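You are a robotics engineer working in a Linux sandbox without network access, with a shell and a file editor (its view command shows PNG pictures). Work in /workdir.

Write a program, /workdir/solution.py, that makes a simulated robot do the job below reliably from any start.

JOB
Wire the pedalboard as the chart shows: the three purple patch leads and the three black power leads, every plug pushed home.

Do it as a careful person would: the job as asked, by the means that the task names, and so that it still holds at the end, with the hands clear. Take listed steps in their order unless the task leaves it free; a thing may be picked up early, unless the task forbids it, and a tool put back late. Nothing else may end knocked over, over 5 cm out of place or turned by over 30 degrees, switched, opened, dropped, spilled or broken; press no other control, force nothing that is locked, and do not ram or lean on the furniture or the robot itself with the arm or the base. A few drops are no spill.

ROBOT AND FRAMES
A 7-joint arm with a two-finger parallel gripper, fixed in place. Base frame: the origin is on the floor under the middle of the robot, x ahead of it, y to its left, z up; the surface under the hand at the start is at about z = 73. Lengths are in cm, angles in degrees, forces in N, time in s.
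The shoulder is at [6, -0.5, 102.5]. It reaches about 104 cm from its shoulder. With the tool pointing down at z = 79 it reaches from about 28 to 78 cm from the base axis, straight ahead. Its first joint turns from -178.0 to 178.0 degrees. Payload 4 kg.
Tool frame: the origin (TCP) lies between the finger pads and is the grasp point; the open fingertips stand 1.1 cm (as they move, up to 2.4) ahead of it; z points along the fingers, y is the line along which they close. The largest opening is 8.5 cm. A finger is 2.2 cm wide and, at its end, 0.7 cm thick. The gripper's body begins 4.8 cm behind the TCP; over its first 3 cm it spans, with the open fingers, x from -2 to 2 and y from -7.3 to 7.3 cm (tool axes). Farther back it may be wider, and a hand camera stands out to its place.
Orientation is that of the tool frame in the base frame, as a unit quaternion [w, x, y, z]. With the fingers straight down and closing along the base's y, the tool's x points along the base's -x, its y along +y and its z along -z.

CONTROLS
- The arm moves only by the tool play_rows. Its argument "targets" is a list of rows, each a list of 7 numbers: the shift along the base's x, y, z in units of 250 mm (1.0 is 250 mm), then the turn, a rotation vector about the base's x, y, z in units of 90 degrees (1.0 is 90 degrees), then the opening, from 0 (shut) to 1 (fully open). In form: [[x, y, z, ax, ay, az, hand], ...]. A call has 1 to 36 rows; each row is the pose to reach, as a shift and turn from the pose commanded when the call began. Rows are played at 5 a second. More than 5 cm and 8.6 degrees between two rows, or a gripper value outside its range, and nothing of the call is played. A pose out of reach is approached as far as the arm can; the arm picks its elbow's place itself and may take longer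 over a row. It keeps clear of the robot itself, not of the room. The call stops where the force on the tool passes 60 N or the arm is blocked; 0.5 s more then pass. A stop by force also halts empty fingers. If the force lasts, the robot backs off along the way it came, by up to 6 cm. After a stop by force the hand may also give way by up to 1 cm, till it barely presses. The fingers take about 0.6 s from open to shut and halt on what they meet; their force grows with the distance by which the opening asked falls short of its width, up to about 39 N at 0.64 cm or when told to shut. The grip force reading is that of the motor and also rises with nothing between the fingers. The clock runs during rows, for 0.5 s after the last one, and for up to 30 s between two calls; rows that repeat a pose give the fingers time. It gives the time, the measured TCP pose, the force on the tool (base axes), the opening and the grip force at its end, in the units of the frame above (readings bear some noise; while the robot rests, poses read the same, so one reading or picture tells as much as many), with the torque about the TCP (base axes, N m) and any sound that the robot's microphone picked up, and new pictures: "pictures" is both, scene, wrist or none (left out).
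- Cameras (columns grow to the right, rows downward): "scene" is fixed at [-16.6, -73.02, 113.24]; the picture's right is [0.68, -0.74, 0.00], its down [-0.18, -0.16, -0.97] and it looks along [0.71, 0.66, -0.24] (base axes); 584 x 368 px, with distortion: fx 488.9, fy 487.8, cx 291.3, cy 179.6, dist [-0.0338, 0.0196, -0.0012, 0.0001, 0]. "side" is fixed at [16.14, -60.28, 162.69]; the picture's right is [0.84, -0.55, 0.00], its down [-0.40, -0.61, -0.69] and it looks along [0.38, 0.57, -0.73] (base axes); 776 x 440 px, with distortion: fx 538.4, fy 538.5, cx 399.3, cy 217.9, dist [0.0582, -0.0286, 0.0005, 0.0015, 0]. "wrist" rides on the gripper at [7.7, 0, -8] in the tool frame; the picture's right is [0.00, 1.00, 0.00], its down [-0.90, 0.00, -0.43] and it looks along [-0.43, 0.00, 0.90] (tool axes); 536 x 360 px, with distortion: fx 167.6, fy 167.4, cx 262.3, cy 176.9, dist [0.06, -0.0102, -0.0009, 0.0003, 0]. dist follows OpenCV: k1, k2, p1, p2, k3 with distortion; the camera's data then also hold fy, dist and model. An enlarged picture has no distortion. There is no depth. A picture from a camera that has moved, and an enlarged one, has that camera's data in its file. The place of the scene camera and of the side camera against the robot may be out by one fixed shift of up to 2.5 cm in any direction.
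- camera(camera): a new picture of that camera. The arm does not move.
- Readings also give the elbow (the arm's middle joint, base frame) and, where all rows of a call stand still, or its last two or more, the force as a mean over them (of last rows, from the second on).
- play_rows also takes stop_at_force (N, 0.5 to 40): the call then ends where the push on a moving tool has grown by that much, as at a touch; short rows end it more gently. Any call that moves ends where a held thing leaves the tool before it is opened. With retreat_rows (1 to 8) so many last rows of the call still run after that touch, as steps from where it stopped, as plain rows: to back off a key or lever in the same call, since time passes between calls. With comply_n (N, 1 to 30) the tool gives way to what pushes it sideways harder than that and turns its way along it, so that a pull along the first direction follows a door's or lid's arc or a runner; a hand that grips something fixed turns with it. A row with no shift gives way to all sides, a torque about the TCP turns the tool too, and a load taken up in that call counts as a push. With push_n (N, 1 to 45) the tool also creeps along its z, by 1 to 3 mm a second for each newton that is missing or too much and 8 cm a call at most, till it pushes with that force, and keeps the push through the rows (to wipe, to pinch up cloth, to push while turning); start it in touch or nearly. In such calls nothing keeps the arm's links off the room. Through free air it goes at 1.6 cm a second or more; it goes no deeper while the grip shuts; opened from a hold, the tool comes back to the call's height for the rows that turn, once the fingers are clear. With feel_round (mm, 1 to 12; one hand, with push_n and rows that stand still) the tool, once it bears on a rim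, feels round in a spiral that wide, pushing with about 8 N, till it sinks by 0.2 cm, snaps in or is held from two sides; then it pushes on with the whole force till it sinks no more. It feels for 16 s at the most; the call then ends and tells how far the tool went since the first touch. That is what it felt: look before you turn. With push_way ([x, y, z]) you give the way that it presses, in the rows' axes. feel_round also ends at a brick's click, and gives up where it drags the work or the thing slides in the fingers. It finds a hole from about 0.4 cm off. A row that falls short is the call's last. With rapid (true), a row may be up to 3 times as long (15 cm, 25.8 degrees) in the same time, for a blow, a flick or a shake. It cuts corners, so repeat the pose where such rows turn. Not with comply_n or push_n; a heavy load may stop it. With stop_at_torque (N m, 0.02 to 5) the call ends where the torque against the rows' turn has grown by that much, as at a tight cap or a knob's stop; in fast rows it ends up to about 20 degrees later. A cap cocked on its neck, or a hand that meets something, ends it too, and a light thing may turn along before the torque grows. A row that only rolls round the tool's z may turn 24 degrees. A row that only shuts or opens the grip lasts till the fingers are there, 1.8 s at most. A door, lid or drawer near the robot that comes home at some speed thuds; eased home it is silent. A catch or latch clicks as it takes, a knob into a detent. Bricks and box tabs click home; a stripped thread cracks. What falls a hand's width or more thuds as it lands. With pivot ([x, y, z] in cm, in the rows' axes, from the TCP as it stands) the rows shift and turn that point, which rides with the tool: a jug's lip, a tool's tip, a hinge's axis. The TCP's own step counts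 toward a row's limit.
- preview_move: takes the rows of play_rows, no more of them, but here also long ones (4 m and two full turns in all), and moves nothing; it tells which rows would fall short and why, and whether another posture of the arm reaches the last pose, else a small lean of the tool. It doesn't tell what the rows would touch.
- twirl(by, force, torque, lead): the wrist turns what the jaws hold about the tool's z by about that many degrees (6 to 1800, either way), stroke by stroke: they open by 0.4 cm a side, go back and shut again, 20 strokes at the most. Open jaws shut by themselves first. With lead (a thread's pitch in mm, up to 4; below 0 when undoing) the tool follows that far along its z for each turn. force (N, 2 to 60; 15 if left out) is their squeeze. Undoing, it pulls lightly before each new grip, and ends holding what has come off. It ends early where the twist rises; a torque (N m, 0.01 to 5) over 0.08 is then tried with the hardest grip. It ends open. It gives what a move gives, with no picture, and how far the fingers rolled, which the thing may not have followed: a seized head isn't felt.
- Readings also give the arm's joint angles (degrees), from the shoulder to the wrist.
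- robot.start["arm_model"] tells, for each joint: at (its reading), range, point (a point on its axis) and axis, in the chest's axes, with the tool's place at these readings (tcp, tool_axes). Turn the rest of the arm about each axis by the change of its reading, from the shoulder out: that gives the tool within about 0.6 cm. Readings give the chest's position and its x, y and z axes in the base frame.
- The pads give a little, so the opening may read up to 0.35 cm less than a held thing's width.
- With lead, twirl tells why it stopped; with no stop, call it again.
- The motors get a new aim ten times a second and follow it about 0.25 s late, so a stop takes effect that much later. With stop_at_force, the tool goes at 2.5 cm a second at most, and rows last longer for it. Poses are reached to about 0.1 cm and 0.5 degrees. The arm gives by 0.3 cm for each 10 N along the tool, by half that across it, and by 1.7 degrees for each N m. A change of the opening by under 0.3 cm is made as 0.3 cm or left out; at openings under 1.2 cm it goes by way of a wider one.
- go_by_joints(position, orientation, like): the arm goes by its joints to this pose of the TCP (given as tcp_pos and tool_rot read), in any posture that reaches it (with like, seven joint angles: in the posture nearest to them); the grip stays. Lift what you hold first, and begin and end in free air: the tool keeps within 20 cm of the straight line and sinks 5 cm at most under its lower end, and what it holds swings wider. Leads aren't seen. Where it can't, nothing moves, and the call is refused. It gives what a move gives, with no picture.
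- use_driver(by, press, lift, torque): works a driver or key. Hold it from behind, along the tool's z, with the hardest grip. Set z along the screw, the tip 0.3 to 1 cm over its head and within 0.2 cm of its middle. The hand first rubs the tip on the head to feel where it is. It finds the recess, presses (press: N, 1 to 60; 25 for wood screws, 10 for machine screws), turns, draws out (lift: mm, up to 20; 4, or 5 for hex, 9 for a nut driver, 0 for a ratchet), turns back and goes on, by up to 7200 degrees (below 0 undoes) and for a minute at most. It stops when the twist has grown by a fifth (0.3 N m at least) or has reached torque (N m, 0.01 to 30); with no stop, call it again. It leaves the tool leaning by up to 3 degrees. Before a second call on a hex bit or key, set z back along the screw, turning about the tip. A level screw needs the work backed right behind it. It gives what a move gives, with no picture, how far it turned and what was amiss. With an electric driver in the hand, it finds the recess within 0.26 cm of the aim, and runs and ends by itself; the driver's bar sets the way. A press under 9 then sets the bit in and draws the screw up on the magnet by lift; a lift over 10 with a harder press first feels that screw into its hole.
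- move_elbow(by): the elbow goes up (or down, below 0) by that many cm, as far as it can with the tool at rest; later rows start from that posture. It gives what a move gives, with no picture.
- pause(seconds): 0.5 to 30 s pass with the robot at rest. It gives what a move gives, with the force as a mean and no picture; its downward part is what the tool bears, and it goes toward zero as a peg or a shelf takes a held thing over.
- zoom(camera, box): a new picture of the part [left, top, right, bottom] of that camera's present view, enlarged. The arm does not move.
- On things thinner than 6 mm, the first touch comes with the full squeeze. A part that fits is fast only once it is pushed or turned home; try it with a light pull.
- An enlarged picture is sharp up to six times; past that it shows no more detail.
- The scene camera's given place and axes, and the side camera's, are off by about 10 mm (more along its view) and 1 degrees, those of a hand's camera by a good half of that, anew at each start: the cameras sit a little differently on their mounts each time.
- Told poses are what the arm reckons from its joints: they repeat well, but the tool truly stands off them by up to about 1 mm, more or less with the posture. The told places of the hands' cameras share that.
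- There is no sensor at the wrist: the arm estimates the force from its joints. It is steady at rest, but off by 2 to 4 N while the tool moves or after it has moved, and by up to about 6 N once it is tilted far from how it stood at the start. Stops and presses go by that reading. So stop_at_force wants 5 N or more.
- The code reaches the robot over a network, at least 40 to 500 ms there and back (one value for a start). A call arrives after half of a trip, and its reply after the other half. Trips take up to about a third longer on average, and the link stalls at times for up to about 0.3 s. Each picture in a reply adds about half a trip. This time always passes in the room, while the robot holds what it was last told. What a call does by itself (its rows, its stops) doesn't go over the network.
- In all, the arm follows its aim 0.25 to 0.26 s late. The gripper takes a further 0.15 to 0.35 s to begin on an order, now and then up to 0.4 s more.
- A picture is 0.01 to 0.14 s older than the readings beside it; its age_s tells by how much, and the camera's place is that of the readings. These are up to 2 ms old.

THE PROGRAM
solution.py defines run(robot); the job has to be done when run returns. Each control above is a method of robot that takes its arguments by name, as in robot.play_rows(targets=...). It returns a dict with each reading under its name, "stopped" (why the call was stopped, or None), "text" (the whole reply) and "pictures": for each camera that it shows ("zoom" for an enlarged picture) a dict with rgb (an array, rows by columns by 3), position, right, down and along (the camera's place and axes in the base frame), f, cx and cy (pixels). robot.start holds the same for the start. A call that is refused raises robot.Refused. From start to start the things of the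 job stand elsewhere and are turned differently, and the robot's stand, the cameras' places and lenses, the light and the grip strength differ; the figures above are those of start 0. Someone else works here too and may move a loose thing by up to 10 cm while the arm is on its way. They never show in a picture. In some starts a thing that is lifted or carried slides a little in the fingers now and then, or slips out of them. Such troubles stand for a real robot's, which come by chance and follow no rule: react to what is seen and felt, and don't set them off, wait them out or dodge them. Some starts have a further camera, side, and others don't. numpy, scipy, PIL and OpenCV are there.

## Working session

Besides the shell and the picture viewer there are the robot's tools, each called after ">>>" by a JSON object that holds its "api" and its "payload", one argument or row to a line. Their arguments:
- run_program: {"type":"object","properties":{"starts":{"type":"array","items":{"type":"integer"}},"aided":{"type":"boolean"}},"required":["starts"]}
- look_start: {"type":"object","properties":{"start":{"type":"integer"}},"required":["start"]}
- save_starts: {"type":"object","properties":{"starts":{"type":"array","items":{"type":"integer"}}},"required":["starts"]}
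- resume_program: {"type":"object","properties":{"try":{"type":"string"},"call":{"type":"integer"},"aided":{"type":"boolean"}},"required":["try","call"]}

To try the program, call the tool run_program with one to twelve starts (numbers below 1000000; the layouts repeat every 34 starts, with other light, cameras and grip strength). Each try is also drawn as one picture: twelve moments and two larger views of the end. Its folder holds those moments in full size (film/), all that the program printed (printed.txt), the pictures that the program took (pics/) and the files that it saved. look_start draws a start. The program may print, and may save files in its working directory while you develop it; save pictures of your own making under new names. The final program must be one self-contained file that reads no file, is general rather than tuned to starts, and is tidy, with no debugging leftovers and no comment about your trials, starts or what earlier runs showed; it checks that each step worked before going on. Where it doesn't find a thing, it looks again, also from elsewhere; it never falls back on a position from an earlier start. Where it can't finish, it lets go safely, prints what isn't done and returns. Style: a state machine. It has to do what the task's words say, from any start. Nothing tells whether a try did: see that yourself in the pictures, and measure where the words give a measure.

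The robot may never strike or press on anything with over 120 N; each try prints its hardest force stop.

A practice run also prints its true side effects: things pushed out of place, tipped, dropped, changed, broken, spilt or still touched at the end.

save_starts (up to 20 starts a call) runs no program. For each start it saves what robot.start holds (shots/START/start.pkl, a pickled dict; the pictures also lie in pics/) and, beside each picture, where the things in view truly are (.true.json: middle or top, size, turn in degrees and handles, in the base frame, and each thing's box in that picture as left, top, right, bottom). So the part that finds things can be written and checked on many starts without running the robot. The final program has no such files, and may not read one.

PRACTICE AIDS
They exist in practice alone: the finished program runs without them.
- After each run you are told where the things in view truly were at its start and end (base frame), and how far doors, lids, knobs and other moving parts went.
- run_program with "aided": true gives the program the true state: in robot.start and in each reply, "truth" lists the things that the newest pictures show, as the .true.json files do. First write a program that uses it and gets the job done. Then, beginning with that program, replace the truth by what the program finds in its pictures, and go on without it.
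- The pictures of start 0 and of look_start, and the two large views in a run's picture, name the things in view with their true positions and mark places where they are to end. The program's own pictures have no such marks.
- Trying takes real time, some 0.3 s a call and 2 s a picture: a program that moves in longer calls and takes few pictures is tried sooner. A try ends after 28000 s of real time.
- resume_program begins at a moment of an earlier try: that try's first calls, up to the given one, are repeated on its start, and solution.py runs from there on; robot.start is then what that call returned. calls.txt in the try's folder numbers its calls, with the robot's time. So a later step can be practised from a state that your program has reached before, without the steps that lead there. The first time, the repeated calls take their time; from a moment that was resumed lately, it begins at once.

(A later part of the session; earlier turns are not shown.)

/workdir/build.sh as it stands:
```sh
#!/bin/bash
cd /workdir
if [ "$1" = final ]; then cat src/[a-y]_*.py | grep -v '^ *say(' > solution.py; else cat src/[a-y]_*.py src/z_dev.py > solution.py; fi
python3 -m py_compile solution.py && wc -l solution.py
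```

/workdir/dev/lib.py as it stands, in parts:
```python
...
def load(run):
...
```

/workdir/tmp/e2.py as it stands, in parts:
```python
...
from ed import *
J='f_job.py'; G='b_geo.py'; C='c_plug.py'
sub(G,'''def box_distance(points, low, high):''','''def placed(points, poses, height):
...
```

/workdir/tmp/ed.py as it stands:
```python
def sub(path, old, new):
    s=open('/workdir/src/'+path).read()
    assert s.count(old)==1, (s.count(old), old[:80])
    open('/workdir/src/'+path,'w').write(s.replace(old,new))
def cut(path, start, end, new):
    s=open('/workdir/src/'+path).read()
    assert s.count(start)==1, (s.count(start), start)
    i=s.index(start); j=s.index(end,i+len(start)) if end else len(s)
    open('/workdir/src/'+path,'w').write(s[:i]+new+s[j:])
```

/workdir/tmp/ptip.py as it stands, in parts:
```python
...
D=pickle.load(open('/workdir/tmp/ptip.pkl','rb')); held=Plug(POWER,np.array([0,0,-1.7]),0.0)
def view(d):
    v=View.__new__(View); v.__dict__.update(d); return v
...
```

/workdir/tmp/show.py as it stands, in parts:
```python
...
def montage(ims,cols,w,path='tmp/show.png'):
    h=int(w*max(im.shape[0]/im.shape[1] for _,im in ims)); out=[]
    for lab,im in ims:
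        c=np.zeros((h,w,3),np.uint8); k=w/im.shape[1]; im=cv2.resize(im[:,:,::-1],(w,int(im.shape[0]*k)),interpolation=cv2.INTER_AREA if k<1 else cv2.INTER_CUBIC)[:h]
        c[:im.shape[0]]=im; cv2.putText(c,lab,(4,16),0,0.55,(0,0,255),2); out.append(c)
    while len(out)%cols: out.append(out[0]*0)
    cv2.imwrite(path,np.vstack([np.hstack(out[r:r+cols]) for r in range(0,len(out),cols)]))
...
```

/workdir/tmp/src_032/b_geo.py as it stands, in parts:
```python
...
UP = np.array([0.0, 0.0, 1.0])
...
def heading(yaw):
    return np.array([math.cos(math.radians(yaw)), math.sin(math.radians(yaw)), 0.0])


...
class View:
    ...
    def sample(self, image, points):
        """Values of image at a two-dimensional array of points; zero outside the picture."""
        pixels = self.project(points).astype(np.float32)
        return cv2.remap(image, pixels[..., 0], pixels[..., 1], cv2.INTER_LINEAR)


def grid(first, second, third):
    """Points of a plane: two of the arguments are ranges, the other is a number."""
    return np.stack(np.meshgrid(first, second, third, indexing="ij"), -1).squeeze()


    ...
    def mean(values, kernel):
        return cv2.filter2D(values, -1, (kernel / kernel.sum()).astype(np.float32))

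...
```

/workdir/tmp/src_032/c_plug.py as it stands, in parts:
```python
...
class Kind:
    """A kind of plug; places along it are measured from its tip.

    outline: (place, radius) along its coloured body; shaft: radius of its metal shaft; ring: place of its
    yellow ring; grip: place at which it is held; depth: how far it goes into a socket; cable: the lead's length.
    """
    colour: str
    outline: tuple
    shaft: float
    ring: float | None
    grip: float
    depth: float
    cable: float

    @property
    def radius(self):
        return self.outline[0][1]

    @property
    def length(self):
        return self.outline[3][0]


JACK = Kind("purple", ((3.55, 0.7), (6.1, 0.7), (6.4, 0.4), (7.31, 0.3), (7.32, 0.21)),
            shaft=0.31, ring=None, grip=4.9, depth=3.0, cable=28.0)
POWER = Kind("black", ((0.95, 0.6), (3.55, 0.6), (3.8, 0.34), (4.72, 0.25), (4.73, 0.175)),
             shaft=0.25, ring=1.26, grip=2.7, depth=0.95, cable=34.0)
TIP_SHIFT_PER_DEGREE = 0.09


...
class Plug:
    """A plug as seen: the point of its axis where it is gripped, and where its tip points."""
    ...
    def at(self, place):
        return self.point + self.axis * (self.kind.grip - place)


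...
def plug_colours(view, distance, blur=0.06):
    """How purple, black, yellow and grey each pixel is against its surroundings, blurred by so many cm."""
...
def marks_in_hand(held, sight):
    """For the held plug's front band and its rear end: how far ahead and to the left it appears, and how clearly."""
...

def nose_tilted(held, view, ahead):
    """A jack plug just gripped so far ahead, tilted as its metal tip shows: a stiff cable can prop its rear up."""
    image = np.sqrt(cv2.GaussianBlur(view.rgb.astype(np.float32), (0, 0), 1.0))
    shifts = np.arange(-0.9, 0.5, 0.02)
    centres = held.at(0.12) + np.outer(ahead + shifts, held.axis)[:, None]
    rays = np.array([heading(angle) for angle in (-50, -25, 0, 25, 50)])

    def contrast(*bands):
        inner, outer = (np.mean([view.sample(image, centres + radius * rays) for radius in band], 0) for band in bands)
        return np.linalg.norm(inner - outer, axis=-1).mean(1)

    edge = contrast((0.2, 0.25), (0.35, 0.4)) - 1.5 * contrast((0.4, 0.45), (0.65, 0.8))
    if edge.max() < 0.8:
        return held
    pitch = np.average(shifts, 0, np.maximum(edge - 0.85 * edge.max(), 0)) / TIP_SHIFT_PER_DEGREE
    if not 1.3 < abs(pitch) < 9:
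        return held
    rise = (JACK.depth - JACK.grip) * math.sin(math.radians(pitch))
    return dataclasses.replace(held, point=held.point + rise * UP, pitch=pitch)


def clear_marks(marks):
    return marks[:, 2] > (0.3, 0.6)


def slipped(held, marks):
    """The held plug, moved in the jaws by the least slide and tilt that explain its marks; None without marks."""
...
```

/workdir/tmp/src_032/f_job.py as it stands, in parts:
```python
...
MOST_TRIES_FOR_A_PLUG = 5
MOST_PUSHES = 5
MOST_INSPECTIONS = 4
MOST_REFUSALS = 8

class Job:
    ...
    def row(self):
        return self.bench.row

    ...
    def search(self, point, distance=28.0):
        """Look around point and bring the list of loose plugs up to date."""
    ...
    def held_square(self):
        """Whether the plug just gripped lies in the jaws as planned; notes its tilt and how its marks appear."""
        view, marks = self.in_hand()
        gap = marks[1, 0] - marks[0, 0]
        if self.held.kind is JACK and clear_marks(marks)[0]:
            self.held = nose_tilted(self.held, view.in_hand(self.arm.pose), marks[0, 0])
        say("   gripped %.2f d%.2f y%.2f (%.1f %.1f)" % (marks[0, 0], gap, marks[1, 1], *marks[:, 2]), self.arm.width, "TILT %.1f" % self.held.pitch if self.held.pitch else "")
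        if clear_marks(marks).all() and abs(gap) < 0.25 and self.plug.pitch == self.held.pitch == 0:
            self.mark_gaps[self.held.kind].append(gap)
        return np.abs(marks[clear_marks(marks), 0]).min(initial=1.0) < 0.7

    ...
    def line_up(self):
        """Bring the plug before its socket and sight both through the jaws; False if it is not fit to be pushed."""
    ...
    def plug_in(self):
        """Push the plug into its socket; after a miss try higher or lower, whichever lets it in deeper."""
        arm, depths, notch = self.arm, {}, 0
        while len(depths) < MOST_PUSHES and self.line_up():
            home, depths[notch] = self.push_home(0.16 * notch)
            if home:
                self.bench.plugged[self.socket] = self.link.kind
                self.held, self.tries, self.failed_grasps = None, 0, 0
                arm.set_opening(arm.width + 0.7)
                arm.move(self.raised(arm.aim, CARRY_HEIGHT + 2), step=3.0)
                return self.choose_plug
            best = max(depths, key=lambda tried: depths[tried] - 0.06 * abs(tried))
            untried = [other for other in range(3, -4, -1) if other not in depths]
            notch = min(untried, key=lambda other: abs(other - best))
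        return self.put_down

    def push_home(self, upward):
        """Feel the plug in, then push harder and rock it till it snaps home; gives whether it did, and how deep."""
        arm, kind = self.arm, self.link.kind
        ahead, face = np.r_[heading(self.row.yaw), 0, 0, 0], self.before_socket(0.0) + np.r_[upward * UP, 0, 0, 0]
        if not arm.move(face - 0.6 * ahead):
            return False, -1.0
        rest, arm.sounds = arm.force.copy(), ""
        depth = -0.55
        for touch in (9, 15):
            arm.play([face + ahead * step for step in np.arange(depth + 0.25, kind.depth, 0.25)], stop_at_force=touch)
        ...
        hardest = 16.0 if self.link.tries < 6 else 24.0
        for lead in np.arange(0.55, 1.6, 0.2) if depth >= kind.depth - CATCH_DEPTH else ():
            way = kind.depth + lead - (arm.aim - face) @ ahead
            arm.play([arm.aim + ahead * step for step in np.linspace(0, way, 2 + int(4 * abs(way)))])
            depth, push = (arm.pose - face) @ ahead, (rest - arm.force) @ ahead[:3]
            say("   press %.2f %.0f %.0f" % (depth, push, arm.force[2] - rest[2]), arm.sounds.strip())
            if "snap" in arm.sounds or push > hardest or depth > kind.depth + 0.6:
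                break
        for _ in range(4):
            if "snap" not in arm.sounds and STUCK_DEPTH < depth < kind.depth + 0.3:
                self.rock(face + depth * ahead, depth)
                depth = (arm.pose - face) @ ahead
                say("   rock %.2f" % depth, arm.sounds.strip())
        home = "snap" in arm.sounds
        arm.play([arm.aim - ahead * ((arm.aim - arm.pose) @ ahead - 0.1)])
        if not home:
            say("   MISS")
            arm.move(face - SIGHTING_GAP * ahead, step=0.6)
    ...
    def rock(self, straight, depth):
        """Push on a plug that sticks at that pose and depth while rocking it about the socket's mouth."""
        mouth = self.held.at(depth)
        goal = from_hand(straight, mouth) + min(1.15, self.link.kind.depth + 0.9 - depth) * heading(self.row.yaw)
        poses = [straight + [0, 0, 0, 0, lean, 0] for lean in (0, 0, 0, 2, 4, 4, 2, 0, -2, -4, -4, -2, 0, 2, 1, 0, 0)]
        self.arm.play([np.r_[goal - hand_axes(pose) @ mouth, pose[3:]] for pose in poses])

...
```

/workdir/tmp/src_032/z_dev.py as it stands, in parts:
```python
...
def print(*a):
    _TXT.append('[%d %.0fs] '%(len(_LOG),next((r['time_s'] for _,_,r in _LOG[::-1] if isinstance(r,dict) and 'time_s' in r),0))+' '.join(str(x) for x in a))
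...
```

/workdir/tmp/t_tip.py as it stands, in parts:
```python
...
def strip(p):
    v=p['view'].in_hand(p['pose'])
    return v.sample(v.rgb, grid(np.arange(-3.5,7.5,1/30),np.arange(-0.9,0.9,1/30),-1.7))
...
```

```bash
cd /workdir && cat > tmp/ptip2.py <<'E'
from ptip import *
import json
def crop(v,ahead):
    pts=held.at(0)+grid(np.arange(-2.0,1.0,0.02)+ahead,np.arange(-0.7,0.7,0.02),0.0)
    im=np.ascontiguousarray(v.sample(v.rgb,pts)); return im
bad=[o for o in D if o['miss']]; good=[o for o in D if not o['miss']][::19]
ims=[]
for o in bad+good[:20]:
    a=crop(view(o['grip']),o['mgrip'][0,0]); b=crop(view(o['hand']),o['mhand'][0,0])
    im=cv2.resize(np.hstack([a,b]),None,fx=1.4,fy=1.4); im[140,::4]=(0,255,0)
    ims.append(('%s m%d'%(o['run'].replace('_start',':')[1:10],o['miss']),im))
montage(ims,8,196,'/workdir/tmp/show.png')
E
cd tmp && python3 ptip2.py
```

```text
(no output)
```

View /workdir/tmp/show.png

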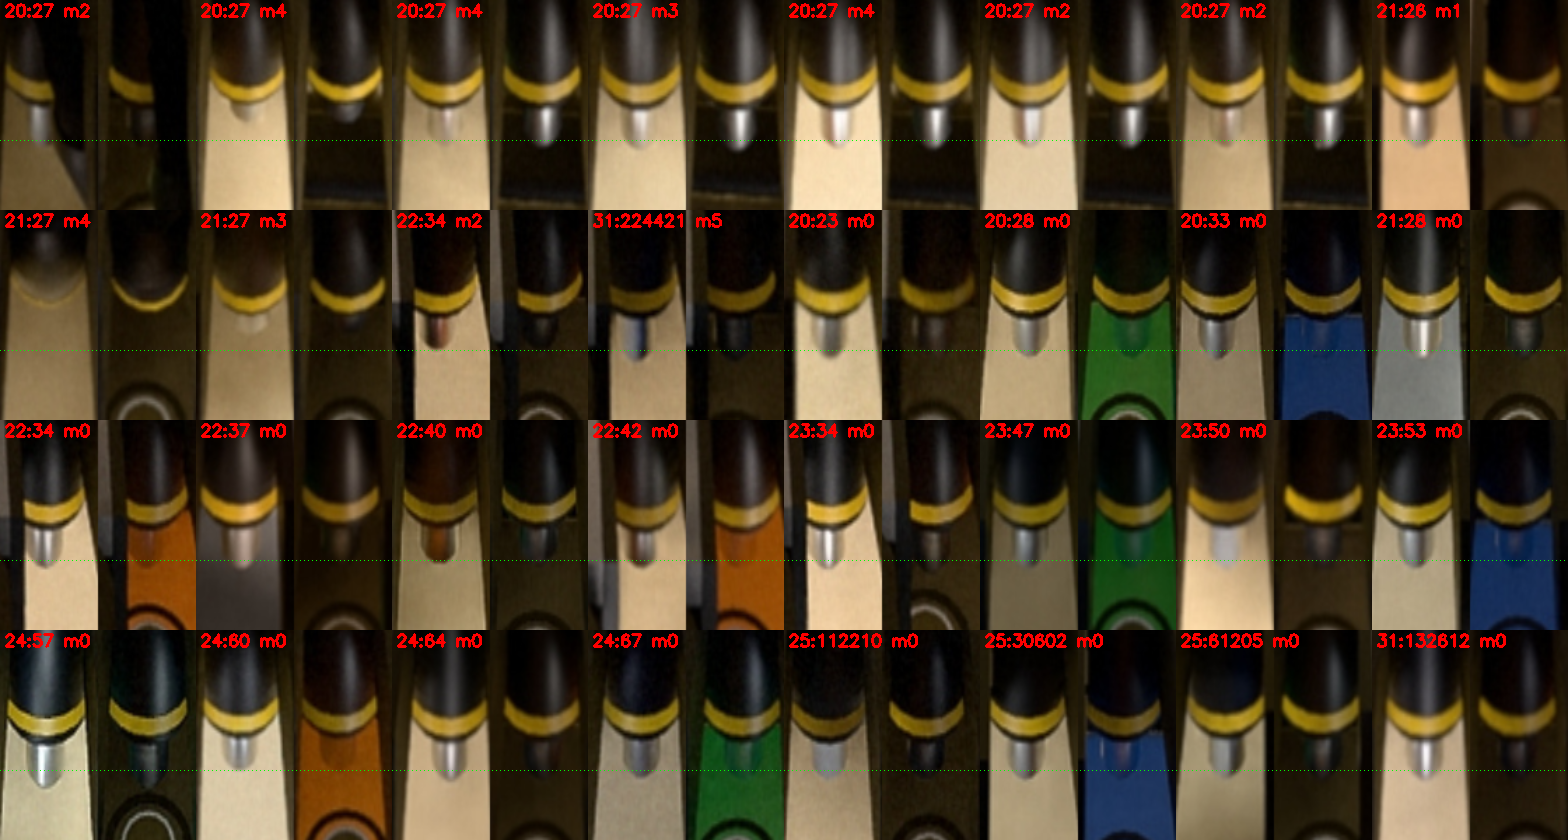

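```bash
cd /workdir/tmp && cat > ptip3.py <<'E'
from ptip import *
import json
def tip(v,ahead,mode=1.0,r=0.25,place=0.1,lo=-0.3,angles=(-50, -25, 0, 25, 50)):
    image = np.sqrt(cv2.GaussianBlur(v.rgb.astype(np.float32), (0, 0), 1.0)); shifts = np.arange(lo, 0.6, 0.02)
    centres = held.at(place) + np.outer(ahead + shifts, held.axis)[:, None]; rays = np.array([heading(angle) for angle in angles])
    def contrast(*bands):
        inner, outer = (np.mean([v.sample(image, centres + (r+radius) * rays) for radius in band], 0) for band in bands)
        return np.linalg.norm(inner - outer, axis=-1).mean(1)
    e=contrast((-0.11, -0.06), (0.04, 0.09))-mode*contrast((0.09, 0.14), (0.3, 0.4))
    return np.average(shifts,0,np.maximum(e-e.max()+0.15*abs(e.max()),0)),e.max()
ok=np.array([o['miss']==0 and o['res']==True for o in D])
if __name__=='__main__':
  for lo in(-0.3,-0.25):
    for mode in(0.5,1,1.5):
        A=np.array([tip(view(o['grip']),o['mgrip'][0,0],mode,lo=lo) for o in D]); g=ok&(A[:,1]>0.8)
        print(lo,mode,g.sum(),np.percentile(A[g,0],[0,1,5,25,50,75,95,99,100]))
  A=np.array([tip(view(o['grip']),o['mgrip'][0,0],1.5,lo=-0.3) for o in D])
  from ptip2 import crop
  sel=[i for i in np.argsort(A[:,0]) if A[i,1]>0.8 and abs(A[i,0]+0.05)>0.075]
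  ims=[]
  for i in sel:
    o=D[i]; im=cv2.resize(crop(view(o['grip']),o['mgrip'][0,0]),None,fx=1.4,fy=1.4); im[int(140+70*(A[i,0]+0.15)),::4]=(0,255,0)
    ims.append(('%.2f m%d'%(A[i,0],o['miss']),im)); print(o['run'],o['c'],A[i],o['miss'],o['info'],'gap %.2f'%(o['mhand'][1,0]-o['mhand'][0,0]))
  montage(ims,16,98,'/workdir/tmp/show.png')
E
python3 ptip3.py | cut -c1-140
```

```text
-0.3 0.5 403 [-0.29 -0.23 -0.15 -0.07 -0.05 -0.03  0.03  0.19  0.27]
-0.3 1 360 [-0.26 -0.2  -0.11 -0.07 -0.05 -0.03  0.05  0.21  0.33]
-0.3 1.5 309 [-0.26 -0.21 -0.11 -0.06 -0.05 -0.03  0.11  0.23  0.33]
-0.25 0.5 404 [-0.24 -0.22 -0.13 -0.07 -0.05 -0.03  0.04  0.2   0.33]
-0.25 1 359 [-0.24 -0.2  -0.11 -0.07 -0.05 -0.03  0.05  0.21  0.33]
-0.25 1.5 308 [-0.24 -0.2  -0.11 -0.06 -0.05 -0.03  0.11  0.23  0.33]
022_start34 595 [-0.26  3.49] 0 free 0.12 -6 score 0.80 0.89  gap 0.08
022_start38 316 [-0.22  3.47] 0 free 0.09 -9 score 0.72 0.82  gap 0.14
025_start122411 270 [-0.21  1.16] 0 free -0.01 -4 score 0.93 0.93  gap -0.21
022_start34 205 [-0.21  1.11] 0 free 0.05 -4 score 0.91 0.94  gap 0.06
023_start51 318 [-0.2   4.95] 0 free 0.03 -8 score 0.76 0.83  gap 0.12
022_start45 297 [-0.19  2.48] 0 free 0.05 -9 score 0.80 0.90  gap 0.11
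025_start91808 317 [-0.19  1.17] 0 free 0.14 -9 score 0.77 0.90  gap 0.12
024_start66 321 [-0.18  2.23] 0 free 0.12 -9 score 0.74 0.85  gap 0.09
022_start34 137 [-0.16  1.03] 2 free 0.14 -4 score 0.80 0.87  gap 0.03
021_start27 609 [-0.16  1.18] 0 free 0.08 -6 score 0.73 0.79  gap 0.13
024_start60 318 [-0.14  2.39] 0 free 0.06 -6 score 0.68 0.74  gap 0.07
021_start26 179 [-0.14  1.14] 0 free -0.08 -3 score 0.90 0.91  gap 0.03
031_start163215 297 [0.03 2.02] 0 free 0.01 -1 score 0.71 0.72  gap -0.04
025_start51004 316 [0.05 2.24] 0 free 0.20 -10 score 0.72 0.85 PROPPED gap -0.09
024_start57 289 [0.06 2.56] 0 free -0.01 0 score 0.83 0.83  gap -0.20
024_start61 287 [0.11 3.26] 0 free 0.00 -1 score 0.91 0.91  gap -0.18
025_start20401 320 [0.12 2.92] 0 free 0.24 -13 score 0.50 0.66 PROPPED gap -0.26
020_start24 445 [0.14 1.26] 0 free 0.25 -13 score 0.72 0.91 PROPPED gap -0.16
033_start306029 319 [0.14 3.24] 0 free 0.17 4 score 0.88 0.91  gap -0.36
025_start91808 288 [0.14 2.71] 0 free -0.00 3 score 0.91 0.91  gap -0.29
031_start183617 300 [0.15 2.31] 0 free 0.03 3 score 0.76 0.78  gap -0.31
024_start63 310 [0.19 3.17] 0 free 0.07 3 score 0.85 0.86  gap -0.31
022_start40 293 [0.19 2.47] 0 free 0.11 5 score 0.76 0.78  gap -0.46
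023_start46 288 [0.2  2.88] 0 free 0.09 5 score 0.80 0.83  gap -0.35
023_start52 291 [0.2  2.45] 0 free 0.01 5 score 0.85 0.87  gap -0.30
022_start38 287 [0.21 2.77] 0 free 0.11 1 score 0.88 0.90  gap -0.31
025_start1020 288 [0.21 1.46] 0 free 0.11 5 score 0.83 0.85  gap -0.30
033_start357034 299 [0.22 2.38] 0 free 0.11 6 score 0.78 0.80  gap -0.36
025_start30602 315 [0.23 1.15] 0 free 0.04 4 score 0.79 0.81  gap -0.35
025_start71406 292 [0.23 1.16] 0 free 0.00 4 score 0.78 0.79  gap -0.31
031_start193818 299 [0.27 1.55] 0 free 0.13 5 score 0.75 0.78  gap -0.35
022_start35 361 [0.28 3.47] 0 free 0.30 8 score 0.82 0.93  gap -0.40
024_start55 307 [0.33 1.48] 0 free 0.17 6 score 0.84 0.90  gap -0.42
```

View /workdir/tmp/show.png

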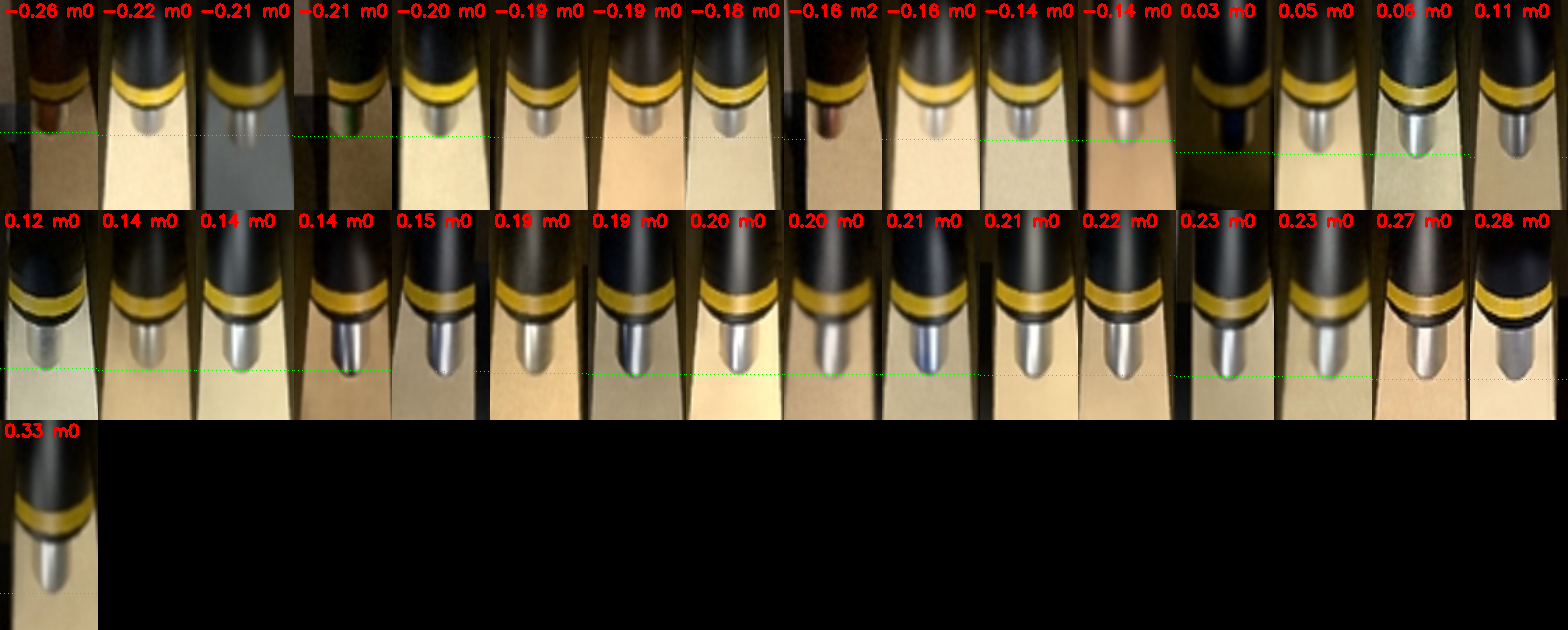

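```bash
cd /workdir/tmp && cat > ptip4.py <<'E'
from ptip3 import *
o=[o for o in D if o['run']=='033_start357034'][0]
for i in '113 123 136 146 175 185 196 206 288 341 351 359 368 376 391 422 431 453 459'.split():
    v=view(o['grip']); v.rgb=cv2.imread('/workdir/runs/032_start357034/pics/%s_zoom.png'%i)[:,:,::-1].copy()
    m=marks_in_hand(held,(v,plug_colours(v,12.0,0.03)))
    print(i,m[0],m[1],'gap %.2f'%(m[1,0]-m[0,0]),np.round(tip(v,m[0,0],1.0),2))
E
python3 ptip4.py; grep -A4 -E "V plug" ../runs/033_start357034/notes.txt | grep -E "plug|gripped|in hand"
```

```text
113 [0.56 0.   0.21] [ 1.34 -0.24  0.6 ] gap 0.78 [0.3  1.17]
123 [0.68 0.   0.22] [-0.04  0.28  0.92] gap -0.72 [-0.28  0.13]
136 [0.02 0.   0.96] [-0.14 -0.04  0.86] gap -0.15 [-0.03  2.57]
146 [0.11 0.   0.97] [-0.09 -0.04  1.06] gap -0.20 [0.03 2.86]
175 [-0.06  0.    0.96] [-0.13 -0.04  1.05] gap -0.07 [-0.17  1.35]
185 [-0.32  0.    0.31] [-1.05 -0.24  0.47] gap -0.73 [-0.3   1.57]
196 [-0.24  0.    0.92] [-0.3  -0.06  0.58] gap -0.06 [-0.06  1.15]
206 [-0.05  0.    0.96] [-0.23 -0.04  1.07] gap -0.17 [-0.01  3.74]
288 [0.61 0.   0.08] [1.37 0.25 0.51] gap 0.76 [0.11 0.23]
341 [0.19 0.   0.77] [-0.08  0.01  0.6 ] gap -0.27 [0.19 2.38]
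351 [0.06 0.   0.99] [-0.22 -0.04  1.16] gap -0.28 [0.2  3.33]
359 [0.03 0.   0.98] [-0.23 -0.04  1.14] gap -0.26 [0.19 2.45]
368 [0.02 0.   0.98] [-0.24 -0.04  1.15] gap -0.25 [0.19 2.18]
376 [0.02 0.   0.98] [-0.23 -0.04  1.15] gap -0.25 [0.18 2.35]
391 [-0.01  0.    0.98] [-0.24 -0.04  1.12] gap -0.23 [0.16 4.64]
422 [-0.21  0.    0.95] [-0.32 -0.04  0.92] gap -0.11 [-0.07  4.43]
431 [-0.2   0.    0.95] [-0.26 -0.04  1.11] gap -0.05 [-0.06  1.53]
453 [-0.21  0.    0.95] [-0.38 -0.04  0.79] gap -0.17 [-0.04  2.55]
459 [-0.12  0.    0.96] [-0.3  -0.04  1.03] gap -0.18 [-0.27  2.87]
[103 204s] POWER 9V plug [-15.5 -11.9   0.6] 89 free -0.05 -3 score 0.91 0.91 
[110 216s]    gripped 0.07 d-0.18 y-0.09 (0.9 0.8) 1.12 
[118 239s]    in hand 0.11 d0.06 y0.00 (1.0 1.0) 1.09
[131 259s] PHASER 9V plug [-11.8 -16.1   0.6] -69 free 0.01 -1 score 0.94 0.94 
[138 271s]    gripped 0.01 d-0.16 y0.05 (0.9 0.8) 1.12 
[144 283s]    in hand 0.10 d0.07 y0.00 (1.0 1.0) 1.12
[157 303s] POWER 12V plug [  7.8 -33.6   0.6] 0 free 0.04 -0 score 0.87 0.87 
[164 313s]    gripped -0.03 d-0.10 y-0.05 (0.9 0.6) 1.12 
[172 334s]    in hand -0.03 d0.07 y-0.01 (1.0 1.0) 1.12
[185 355s] REVERB 12V plug [-11.9 -19.5   0.6] -67 free 0.01 -1 score 0.95 0.95 
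[192 366s]    gripped 0.07 d-0.22 y0.04 (0.9 0.7) 1.12 
[198 378s]    in hand 0.11 d0.02 y0.02 (0.9 1.0) 1.09
[270 510s] BOOST 18V plug [ 28.7 -36.2  -0.6] 67 free -0.03 -2 score 0.82 0.83 
[292 553s] BOOST 18V plug [ -2.  -36.2   0.6] 107 free 0.11 6 score 0.78 0.80 
[299 566s]    gripped 0.43 d0.10 y0.15 (0.8 0.6) 1.12 
[308 594s]    in hand 0.55 d-0.28 y-0.02 (1.0 1.1) 1.12
[323 617s] POWER 18V plug [-13.4  33.4   0.6] 80 free -0.07 -2 score 0.95 0.96 
[330 628s]    gripped -0.02 d-0.17 y-0.08 (0.9 0.9) 1.12 
[336 641s]    in hand 0.03 d0.06 y-0.02 (1.0 1.0) 1.09
```

```bash
cd /workdir && grep -h -o "TILT [-0-9.]*" runs/02[2-5]*/notes.txt runs/03*/notes.txt | awk '{print int($2+($2>0?0.5:-0.5))}' | sort -n | uniq -c | tr '\n' ';'; echo; python3 - <<'E'
import glob,re
for f in sorted(glob.glob('/workdir/runs/0[23]*/notes.txt')):
    sock=None
    for l in open(f):
        m=re.match(r'\[(\d+) \d+s\] (\w+ \w+) plug ',l)
        if m: sock=m[2]
        if ' rock ' in l: print(f.split('/')[3],sock,l.strip())
        if re.search(r'TILT \d',l): print(f.split('/')[3],sock,l.strip())
E
cat tmp/ed.py
```

```text
      2 -4;      1 -2;      1 -1;      1 1;      2 2;
025_start40803 PHASER OUT [217 352s]    gripped 0.02 d-0.04 y0.02 (0.9 1.2) 1.27 TILT 1.6
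025_start71406 PHASER OUT [213 371s]    gripped 0.02 d-0.02 y-0.02 (0.9 1.2) 1.29 TILT 1.4
025_start71406 BOOST IN [347 613s]    gripped 0.03 d-0.07 y-0.04 (0.8 1.2) 1.29 TILT 1.7
def sub(path, old, new):
    s=open('/workdir/src/'+path).read()
    assert s.count(old)==1, (s.count(old), old[:80])
    open('/workdir/src/'+path,'w').write(s.replace(old,new))
def cut(path, start, end, new):
    s=open('/workdir/src/'+path).read()
    assert s.count(start)==1, (s.count(start), start)
    i=s.index(start); j=s.index(end,i+len(start)) if end else len(s)
    open('/workdir/src/'+path,'w').write(s[:i]+new+s[j:])
```

```bash
cd /workdir/tmp && python3 - <<'E'
from ed import *
sub('c_plug.py','''    yellow ring; grip: place at which it is held; depth: how far it goes into a socket; cable: the lead's length.
''','''    yellow ring; grip: place at which it is held; depth: how far it goes into a socket; cable: the lead's length;
    lever: how far its tip seems to move, seen through the jaws, for each degree of tilt.
''')
sub('c_plug.py','''    cable: float

''','''    cable: float
    lever: float

''')
sub('c_plug.py','cable=28.0)','cable=28.0, lever=0.09)')
sub('c_plug.py','''cable=34.0)
TIP_SHIFT_PER_DEGREE = 0.09
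''','''cable=34.0, lever=0.04)
''')
cut('c_plug.py','def nose_tilted','def clear_marks','''def nose_tilted(held, view, ahead):
    """A plug just gripped so far ahead, tilted as its metal tip shows: a stiff cable can prop either end up."""
    kind, image = held.kind, np.sqrt(cv2.GaussianBlur(view.rgb.astype(np.float32), (0, 0), 1.0))
    pitches = np.arange(-8.0, 11.0, 0.2)
    centres = held.at(0.13) + np.outer(ahead + kind.lever * pitches, held.axis)[:, None]
    rays = np.array([heading(angle) for angle in (-50, -25, 0, 25, 50)])

    def contrast(*bands):
        inner, outer = (np.mean([view.sample(image, centres + (kind.shaft + gap) * rays) for gap in band], 0)
                        for band in bands)
        return np.linalg.norm(inner - outer, axis=-1).mean(1)

    edge = contrast((-0.11, -0.06), (0.04, 0.09)) - 1.5 * contrast((0.09, 0.14), (0.34, 0.49))
    if edge.max() < 0.8 or edge.max() in edge[[0, -1]]:
        return held
    pitch = np.average(pitches, 0, np.maximum(edge - 0.85 * edge.max(), 0))
    if abs(pitch) * kind.lever < 0.12:
        return held
    resting = kind.depth if pitch < 0 else kind.outline[1][0]
    rise = (resting - kind.grip) * math.sin(math.radians(pitch))
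    return dataclasses.replace(held, point=held.point + rise * UP, pitch=pitch)


''')
sub('f_job.py','if self.held.kind is JACK and clear_marks(marks)[0]:','if clear_marks(marks)[0]:')
E
cat > ptip5.py <<'E'
from ptip import *
import collections
def final(h,o,base):
    v=view(o['hand']); m=marks_in_hand(h,(v,plug_colours(v,12.0,0.03))); m[1,0]-=base
    s=slipped(h,m); return s,m[1,0]-m[0,0]
G=collections.defaultdict(list); n=0
for o in D:
    v=view(o['grip']); m=o['mgrip']; gap=m[1,0]-m[0,0]
    h=nose_tilted(held,v,m[0,0]) if clear_marks(m)[0] else held
    prop='PROPPED' in o['info']
    if clear_marks(m).all() and abs(gap)<.25 and not prop:
        G[o['run'],0].append(gap)
        if not h.pitch: G[o['run'],1].append(gap)
    if h.pitch:
        a,ga=final(held,o,np.median(G[o['run'],0] or 0)); b,gb=final(h,o,np.median(G[o['run'],1] or 0)); n+=1
        if a is not None and b is not None: print('%-16s %3d m%d tilt %4.1f | old pitch %4.1f tip %.2f | new pitch %4.1f tip %.2f gap %.2f | %s'%(o['run'],o['c'],o['miss'],h.pitch,a.pitch,a.at(0)[2]+1.7,b.pitch,b.at(0)[2]+1.7,gb,o['info'][:14]))
print(n,len(D))
from t_tip2 import view as jv
J=pickle.load(open('/workdir/tmp/tips2.pkl','rb')); hj=Plug(JACK,np.array([0,0,-1.7]),0.0)
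print(len(J),[(round(float(p),1),r['ev'],r['p']) for r in J for p in [nose_tilted(hj,jv(r['g']),r['m'][0]).pitch] if p])
E
cd /workdir && python3 tmp/ptip5.py
```

```text
020_start24      445 m0 tilt  4.1 | old pitch  0.0 tip 0.00 | new pitch  1.9 tip 0.02 gap 0.14 | free 0.25 -13 
022_start34      595 m0 tilt -5.5 | old pitch -2.6 tip -0.22 | new pitch -5.5 tip -0.09 gap 0.07 | free 0.12 -6 s
022_start35      361 m0 tilt  7.7 | old pitch  4.5 tip 0.40 | new pitch  7.7 tip 0.47 gap 0.06 | free 0.30 8 sc
022_start38      287 m0 tilt  5.9 | old pitch  3.0 tip 0.22 | new pitch  5.9 tip 0.36 gap 0.09 | free 0.11 1 sc
022_start38      316 m0 tilt -4.6 | old pitch -6.0 tip -0.39 | new pitch -7.9 tip -0.30 gap 0.18 | free 0.09 -9 s
022_start40      293 m0 tilt  5.6 | old pitch  5.6 tip 0.48 | new pitch  5.6 tip 0.35 gap -0.10 | free 0.11 5 sc
022_start45      297 m0 tilt -4.1 | old pitch -4.9 tip -0.34 | new pitch -6.9 tip -0.27 gap 0.15 | free 0.05 -9 s
023_start46      288 m0 tilt  5.7 | old pitch  5.0 tip 0.34 | new pitch  5.7 tip 0.35 gap -0.03 | free 0.09 5 sc
023_start51      318 m0 tilt -4.2 | old pitch -4.9 tip -0.33 | new pitch -7.2 tip -0.29 gap 0.17 | free 0.03 -8 s
023_start52      291 m0 tilt  5.7 | old pitch  3.2 tip 0.28 | new pitch  5.7 tip 0.35 gap 0.04 | free 0.01 5 sc
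024_start61      287 m0 tilt  3.4 | old pitch  0.0 tip 0.00 | new pitch  1.0 tip 0.05 gap 0.11 | free 0.00 -1 s
024_start63      310 m0 tilt  5.5 | old pitch  2.8 tip 0.29 | new pitch  5.5 tip 0.34 gap 0.04 | free 0.07 3 sc
024_start66      321 m0 tilt -3.8 | old pitch -4.3 tip -0.27 | new pitch -6.3 tip -0.22 gap 0.13 | free 0.12 -9 s
025_start122411  270 m0 tilt -5.5 | old pitch  0.0 tip 0.00 | new pitch -1.5 tip 0.16 gap -0.21 | free -0.01 -4 
025_start20401   320 m0 tilt  3.7 | old pitch  3.2 tip 0.20 | new pitch  3.7 tip 0.23 gap 0.01 | free 0.24 -13 
025_start91808   288 m0 tilt  4.6 | old pitch  3.2 tip 0.24 | new pitch  4.6 tip 0.29 gap 0.01 | free -0.00 3 s
031_start183617  300 m0 tilt  4.7 | old pitch  2.8 tip 0.25 | new pitch  4.7 tip 0.29 gap 0.00 | free 0.03 3 sc
031_start193818  299 m0 tilt  7.5 | old pitch  4.7 tip 0.36 | new pitch  7.5 tip 0.47 gap 0.04 | free 0.13 5 sc
033_start306029  319 m0 tilt  4.2 | old pitch  3.7 tip 0.35 | new pitch  4.2 tip 0.26 gap -0.05 | free 0.17 4 sc
033_start357034  299 m0 tilt  6.4 | old pitch  4.6 tip 0.39 | new pitch  6.4 tip 0.39 gap -0.03 | free 0.11 6 sc
20 457
229 [(-3.6, ['s1.10', 'M', 's1.14', 'M', 's1.10', 'M'], -3.0), (-4.6, ['s1.31', 'M', 's1.20', 'M', 's0.37', 'M'], -5.0), (1.5, ['s2.03', 'OK'], -2.0), (-1.6, ['s-0.16', 'M'], -10.0), (-2.4, ['s1.26', 's1.94', 'OK'], -2.0), (1.4, ['s1.89', 'OK'], -1.0), (-2.7, ['s1.27', 's2.10', 'OK'], -2.0), (-4.9, ['s1.30', 's1.33', 'M', 's1.27', 's1.57', 'M', 's1.21', 's1.50', 'M'], -5.0), (-4.1, ['s0.37', 'M', 's1.13', 's1.16', 'M', 's1.12', 's1.14', 'M'], -4.0), (-6.2, ['s0.31', 'M', 's0.45', 'M', 's1.01', 's1.05', 'M', 's0.94', 's1.21', 'M'], -7.0), (-6.4, ['s0.32', 'M', 's0.34', 'M', 's0.98', 's1.02', 'M', 's1.00', 's1.03', 'M'], -7.0), (-6.3, ['s0.31', 'M', 's0.96', 's1.18',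 'M', 's1.15', 's1.17', 'M'], -7.0), (-6.5, ['s0.20', 'M', 's0.36', 'M', 's0.93', 's0.95', 'M', 's0.87', 's0.91', 'M'], -7.0), (-6.1, ['s0.32', 'M', 's0.46', 'M', 's0.91', 's0.94', 'M', 's0.98', 's0.99', 'M'], -6.0), (-6.1, ['s0.14', 'M', 's0.40', 'M', 's0.91', 's0.96', 'M', 's0.90', 's1.00', 'M'], -7.0), (-6.4, ['s0.32', 'M', 's0.97', 's1.16', 'M', 's1.11', 's1.20', 'M', 's1.05', 's1.08', 'M'], -7.0), (-7.1, ['s0.43', 'M', 's1.07', 's1.12', 'M', 's1.03', 's1.11', 'M'], -7.0), (1.4, ['s1.98', 'OK'], 1.0)]
```

```bash
cd /workdir/tmp && python3 - <<'E'
from ed import *
sub('f_job.py','''        arm, depths, notch = self.arm, {}, 0
        while len(depths) < MOST_PUSHES and self.line_up():
            home,''','''        arm, depths, notch, places = self.arm, {}, 0, []
        while len(depths) < MOST_PUSHES and self.line_up():
            places.append(self.row.origin)
            if np.linalg.norm(places[-1] - places[0]) > MOST_SHOVE:
                break
            home,''')
sub('f_job.py','''MOST_PUSHES = 5
''','''MOST_PUSHES = 5
MOST_SHOVE = 0.5
''')
sub('f_job.py','''        for _ in range(4):
            if "snap" not in''','''        for _ in range(4 if kind is JACK else 0):
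            if "snap" not in''')
sub('f_job.py','"""Push on a plug that sticks','"""Push on a jack plug that sticks')
sub('f_job.py','"""Feel the plug in, then push harder and rock it till it snaps home; gives whether it did, and how deep."""','"""Feel the plug in, then push harder till it snaps home; gives whether it did, and how deep it went."""')
E
cd /workdir && ./build.sh
```

```text
1676 solution.py
```

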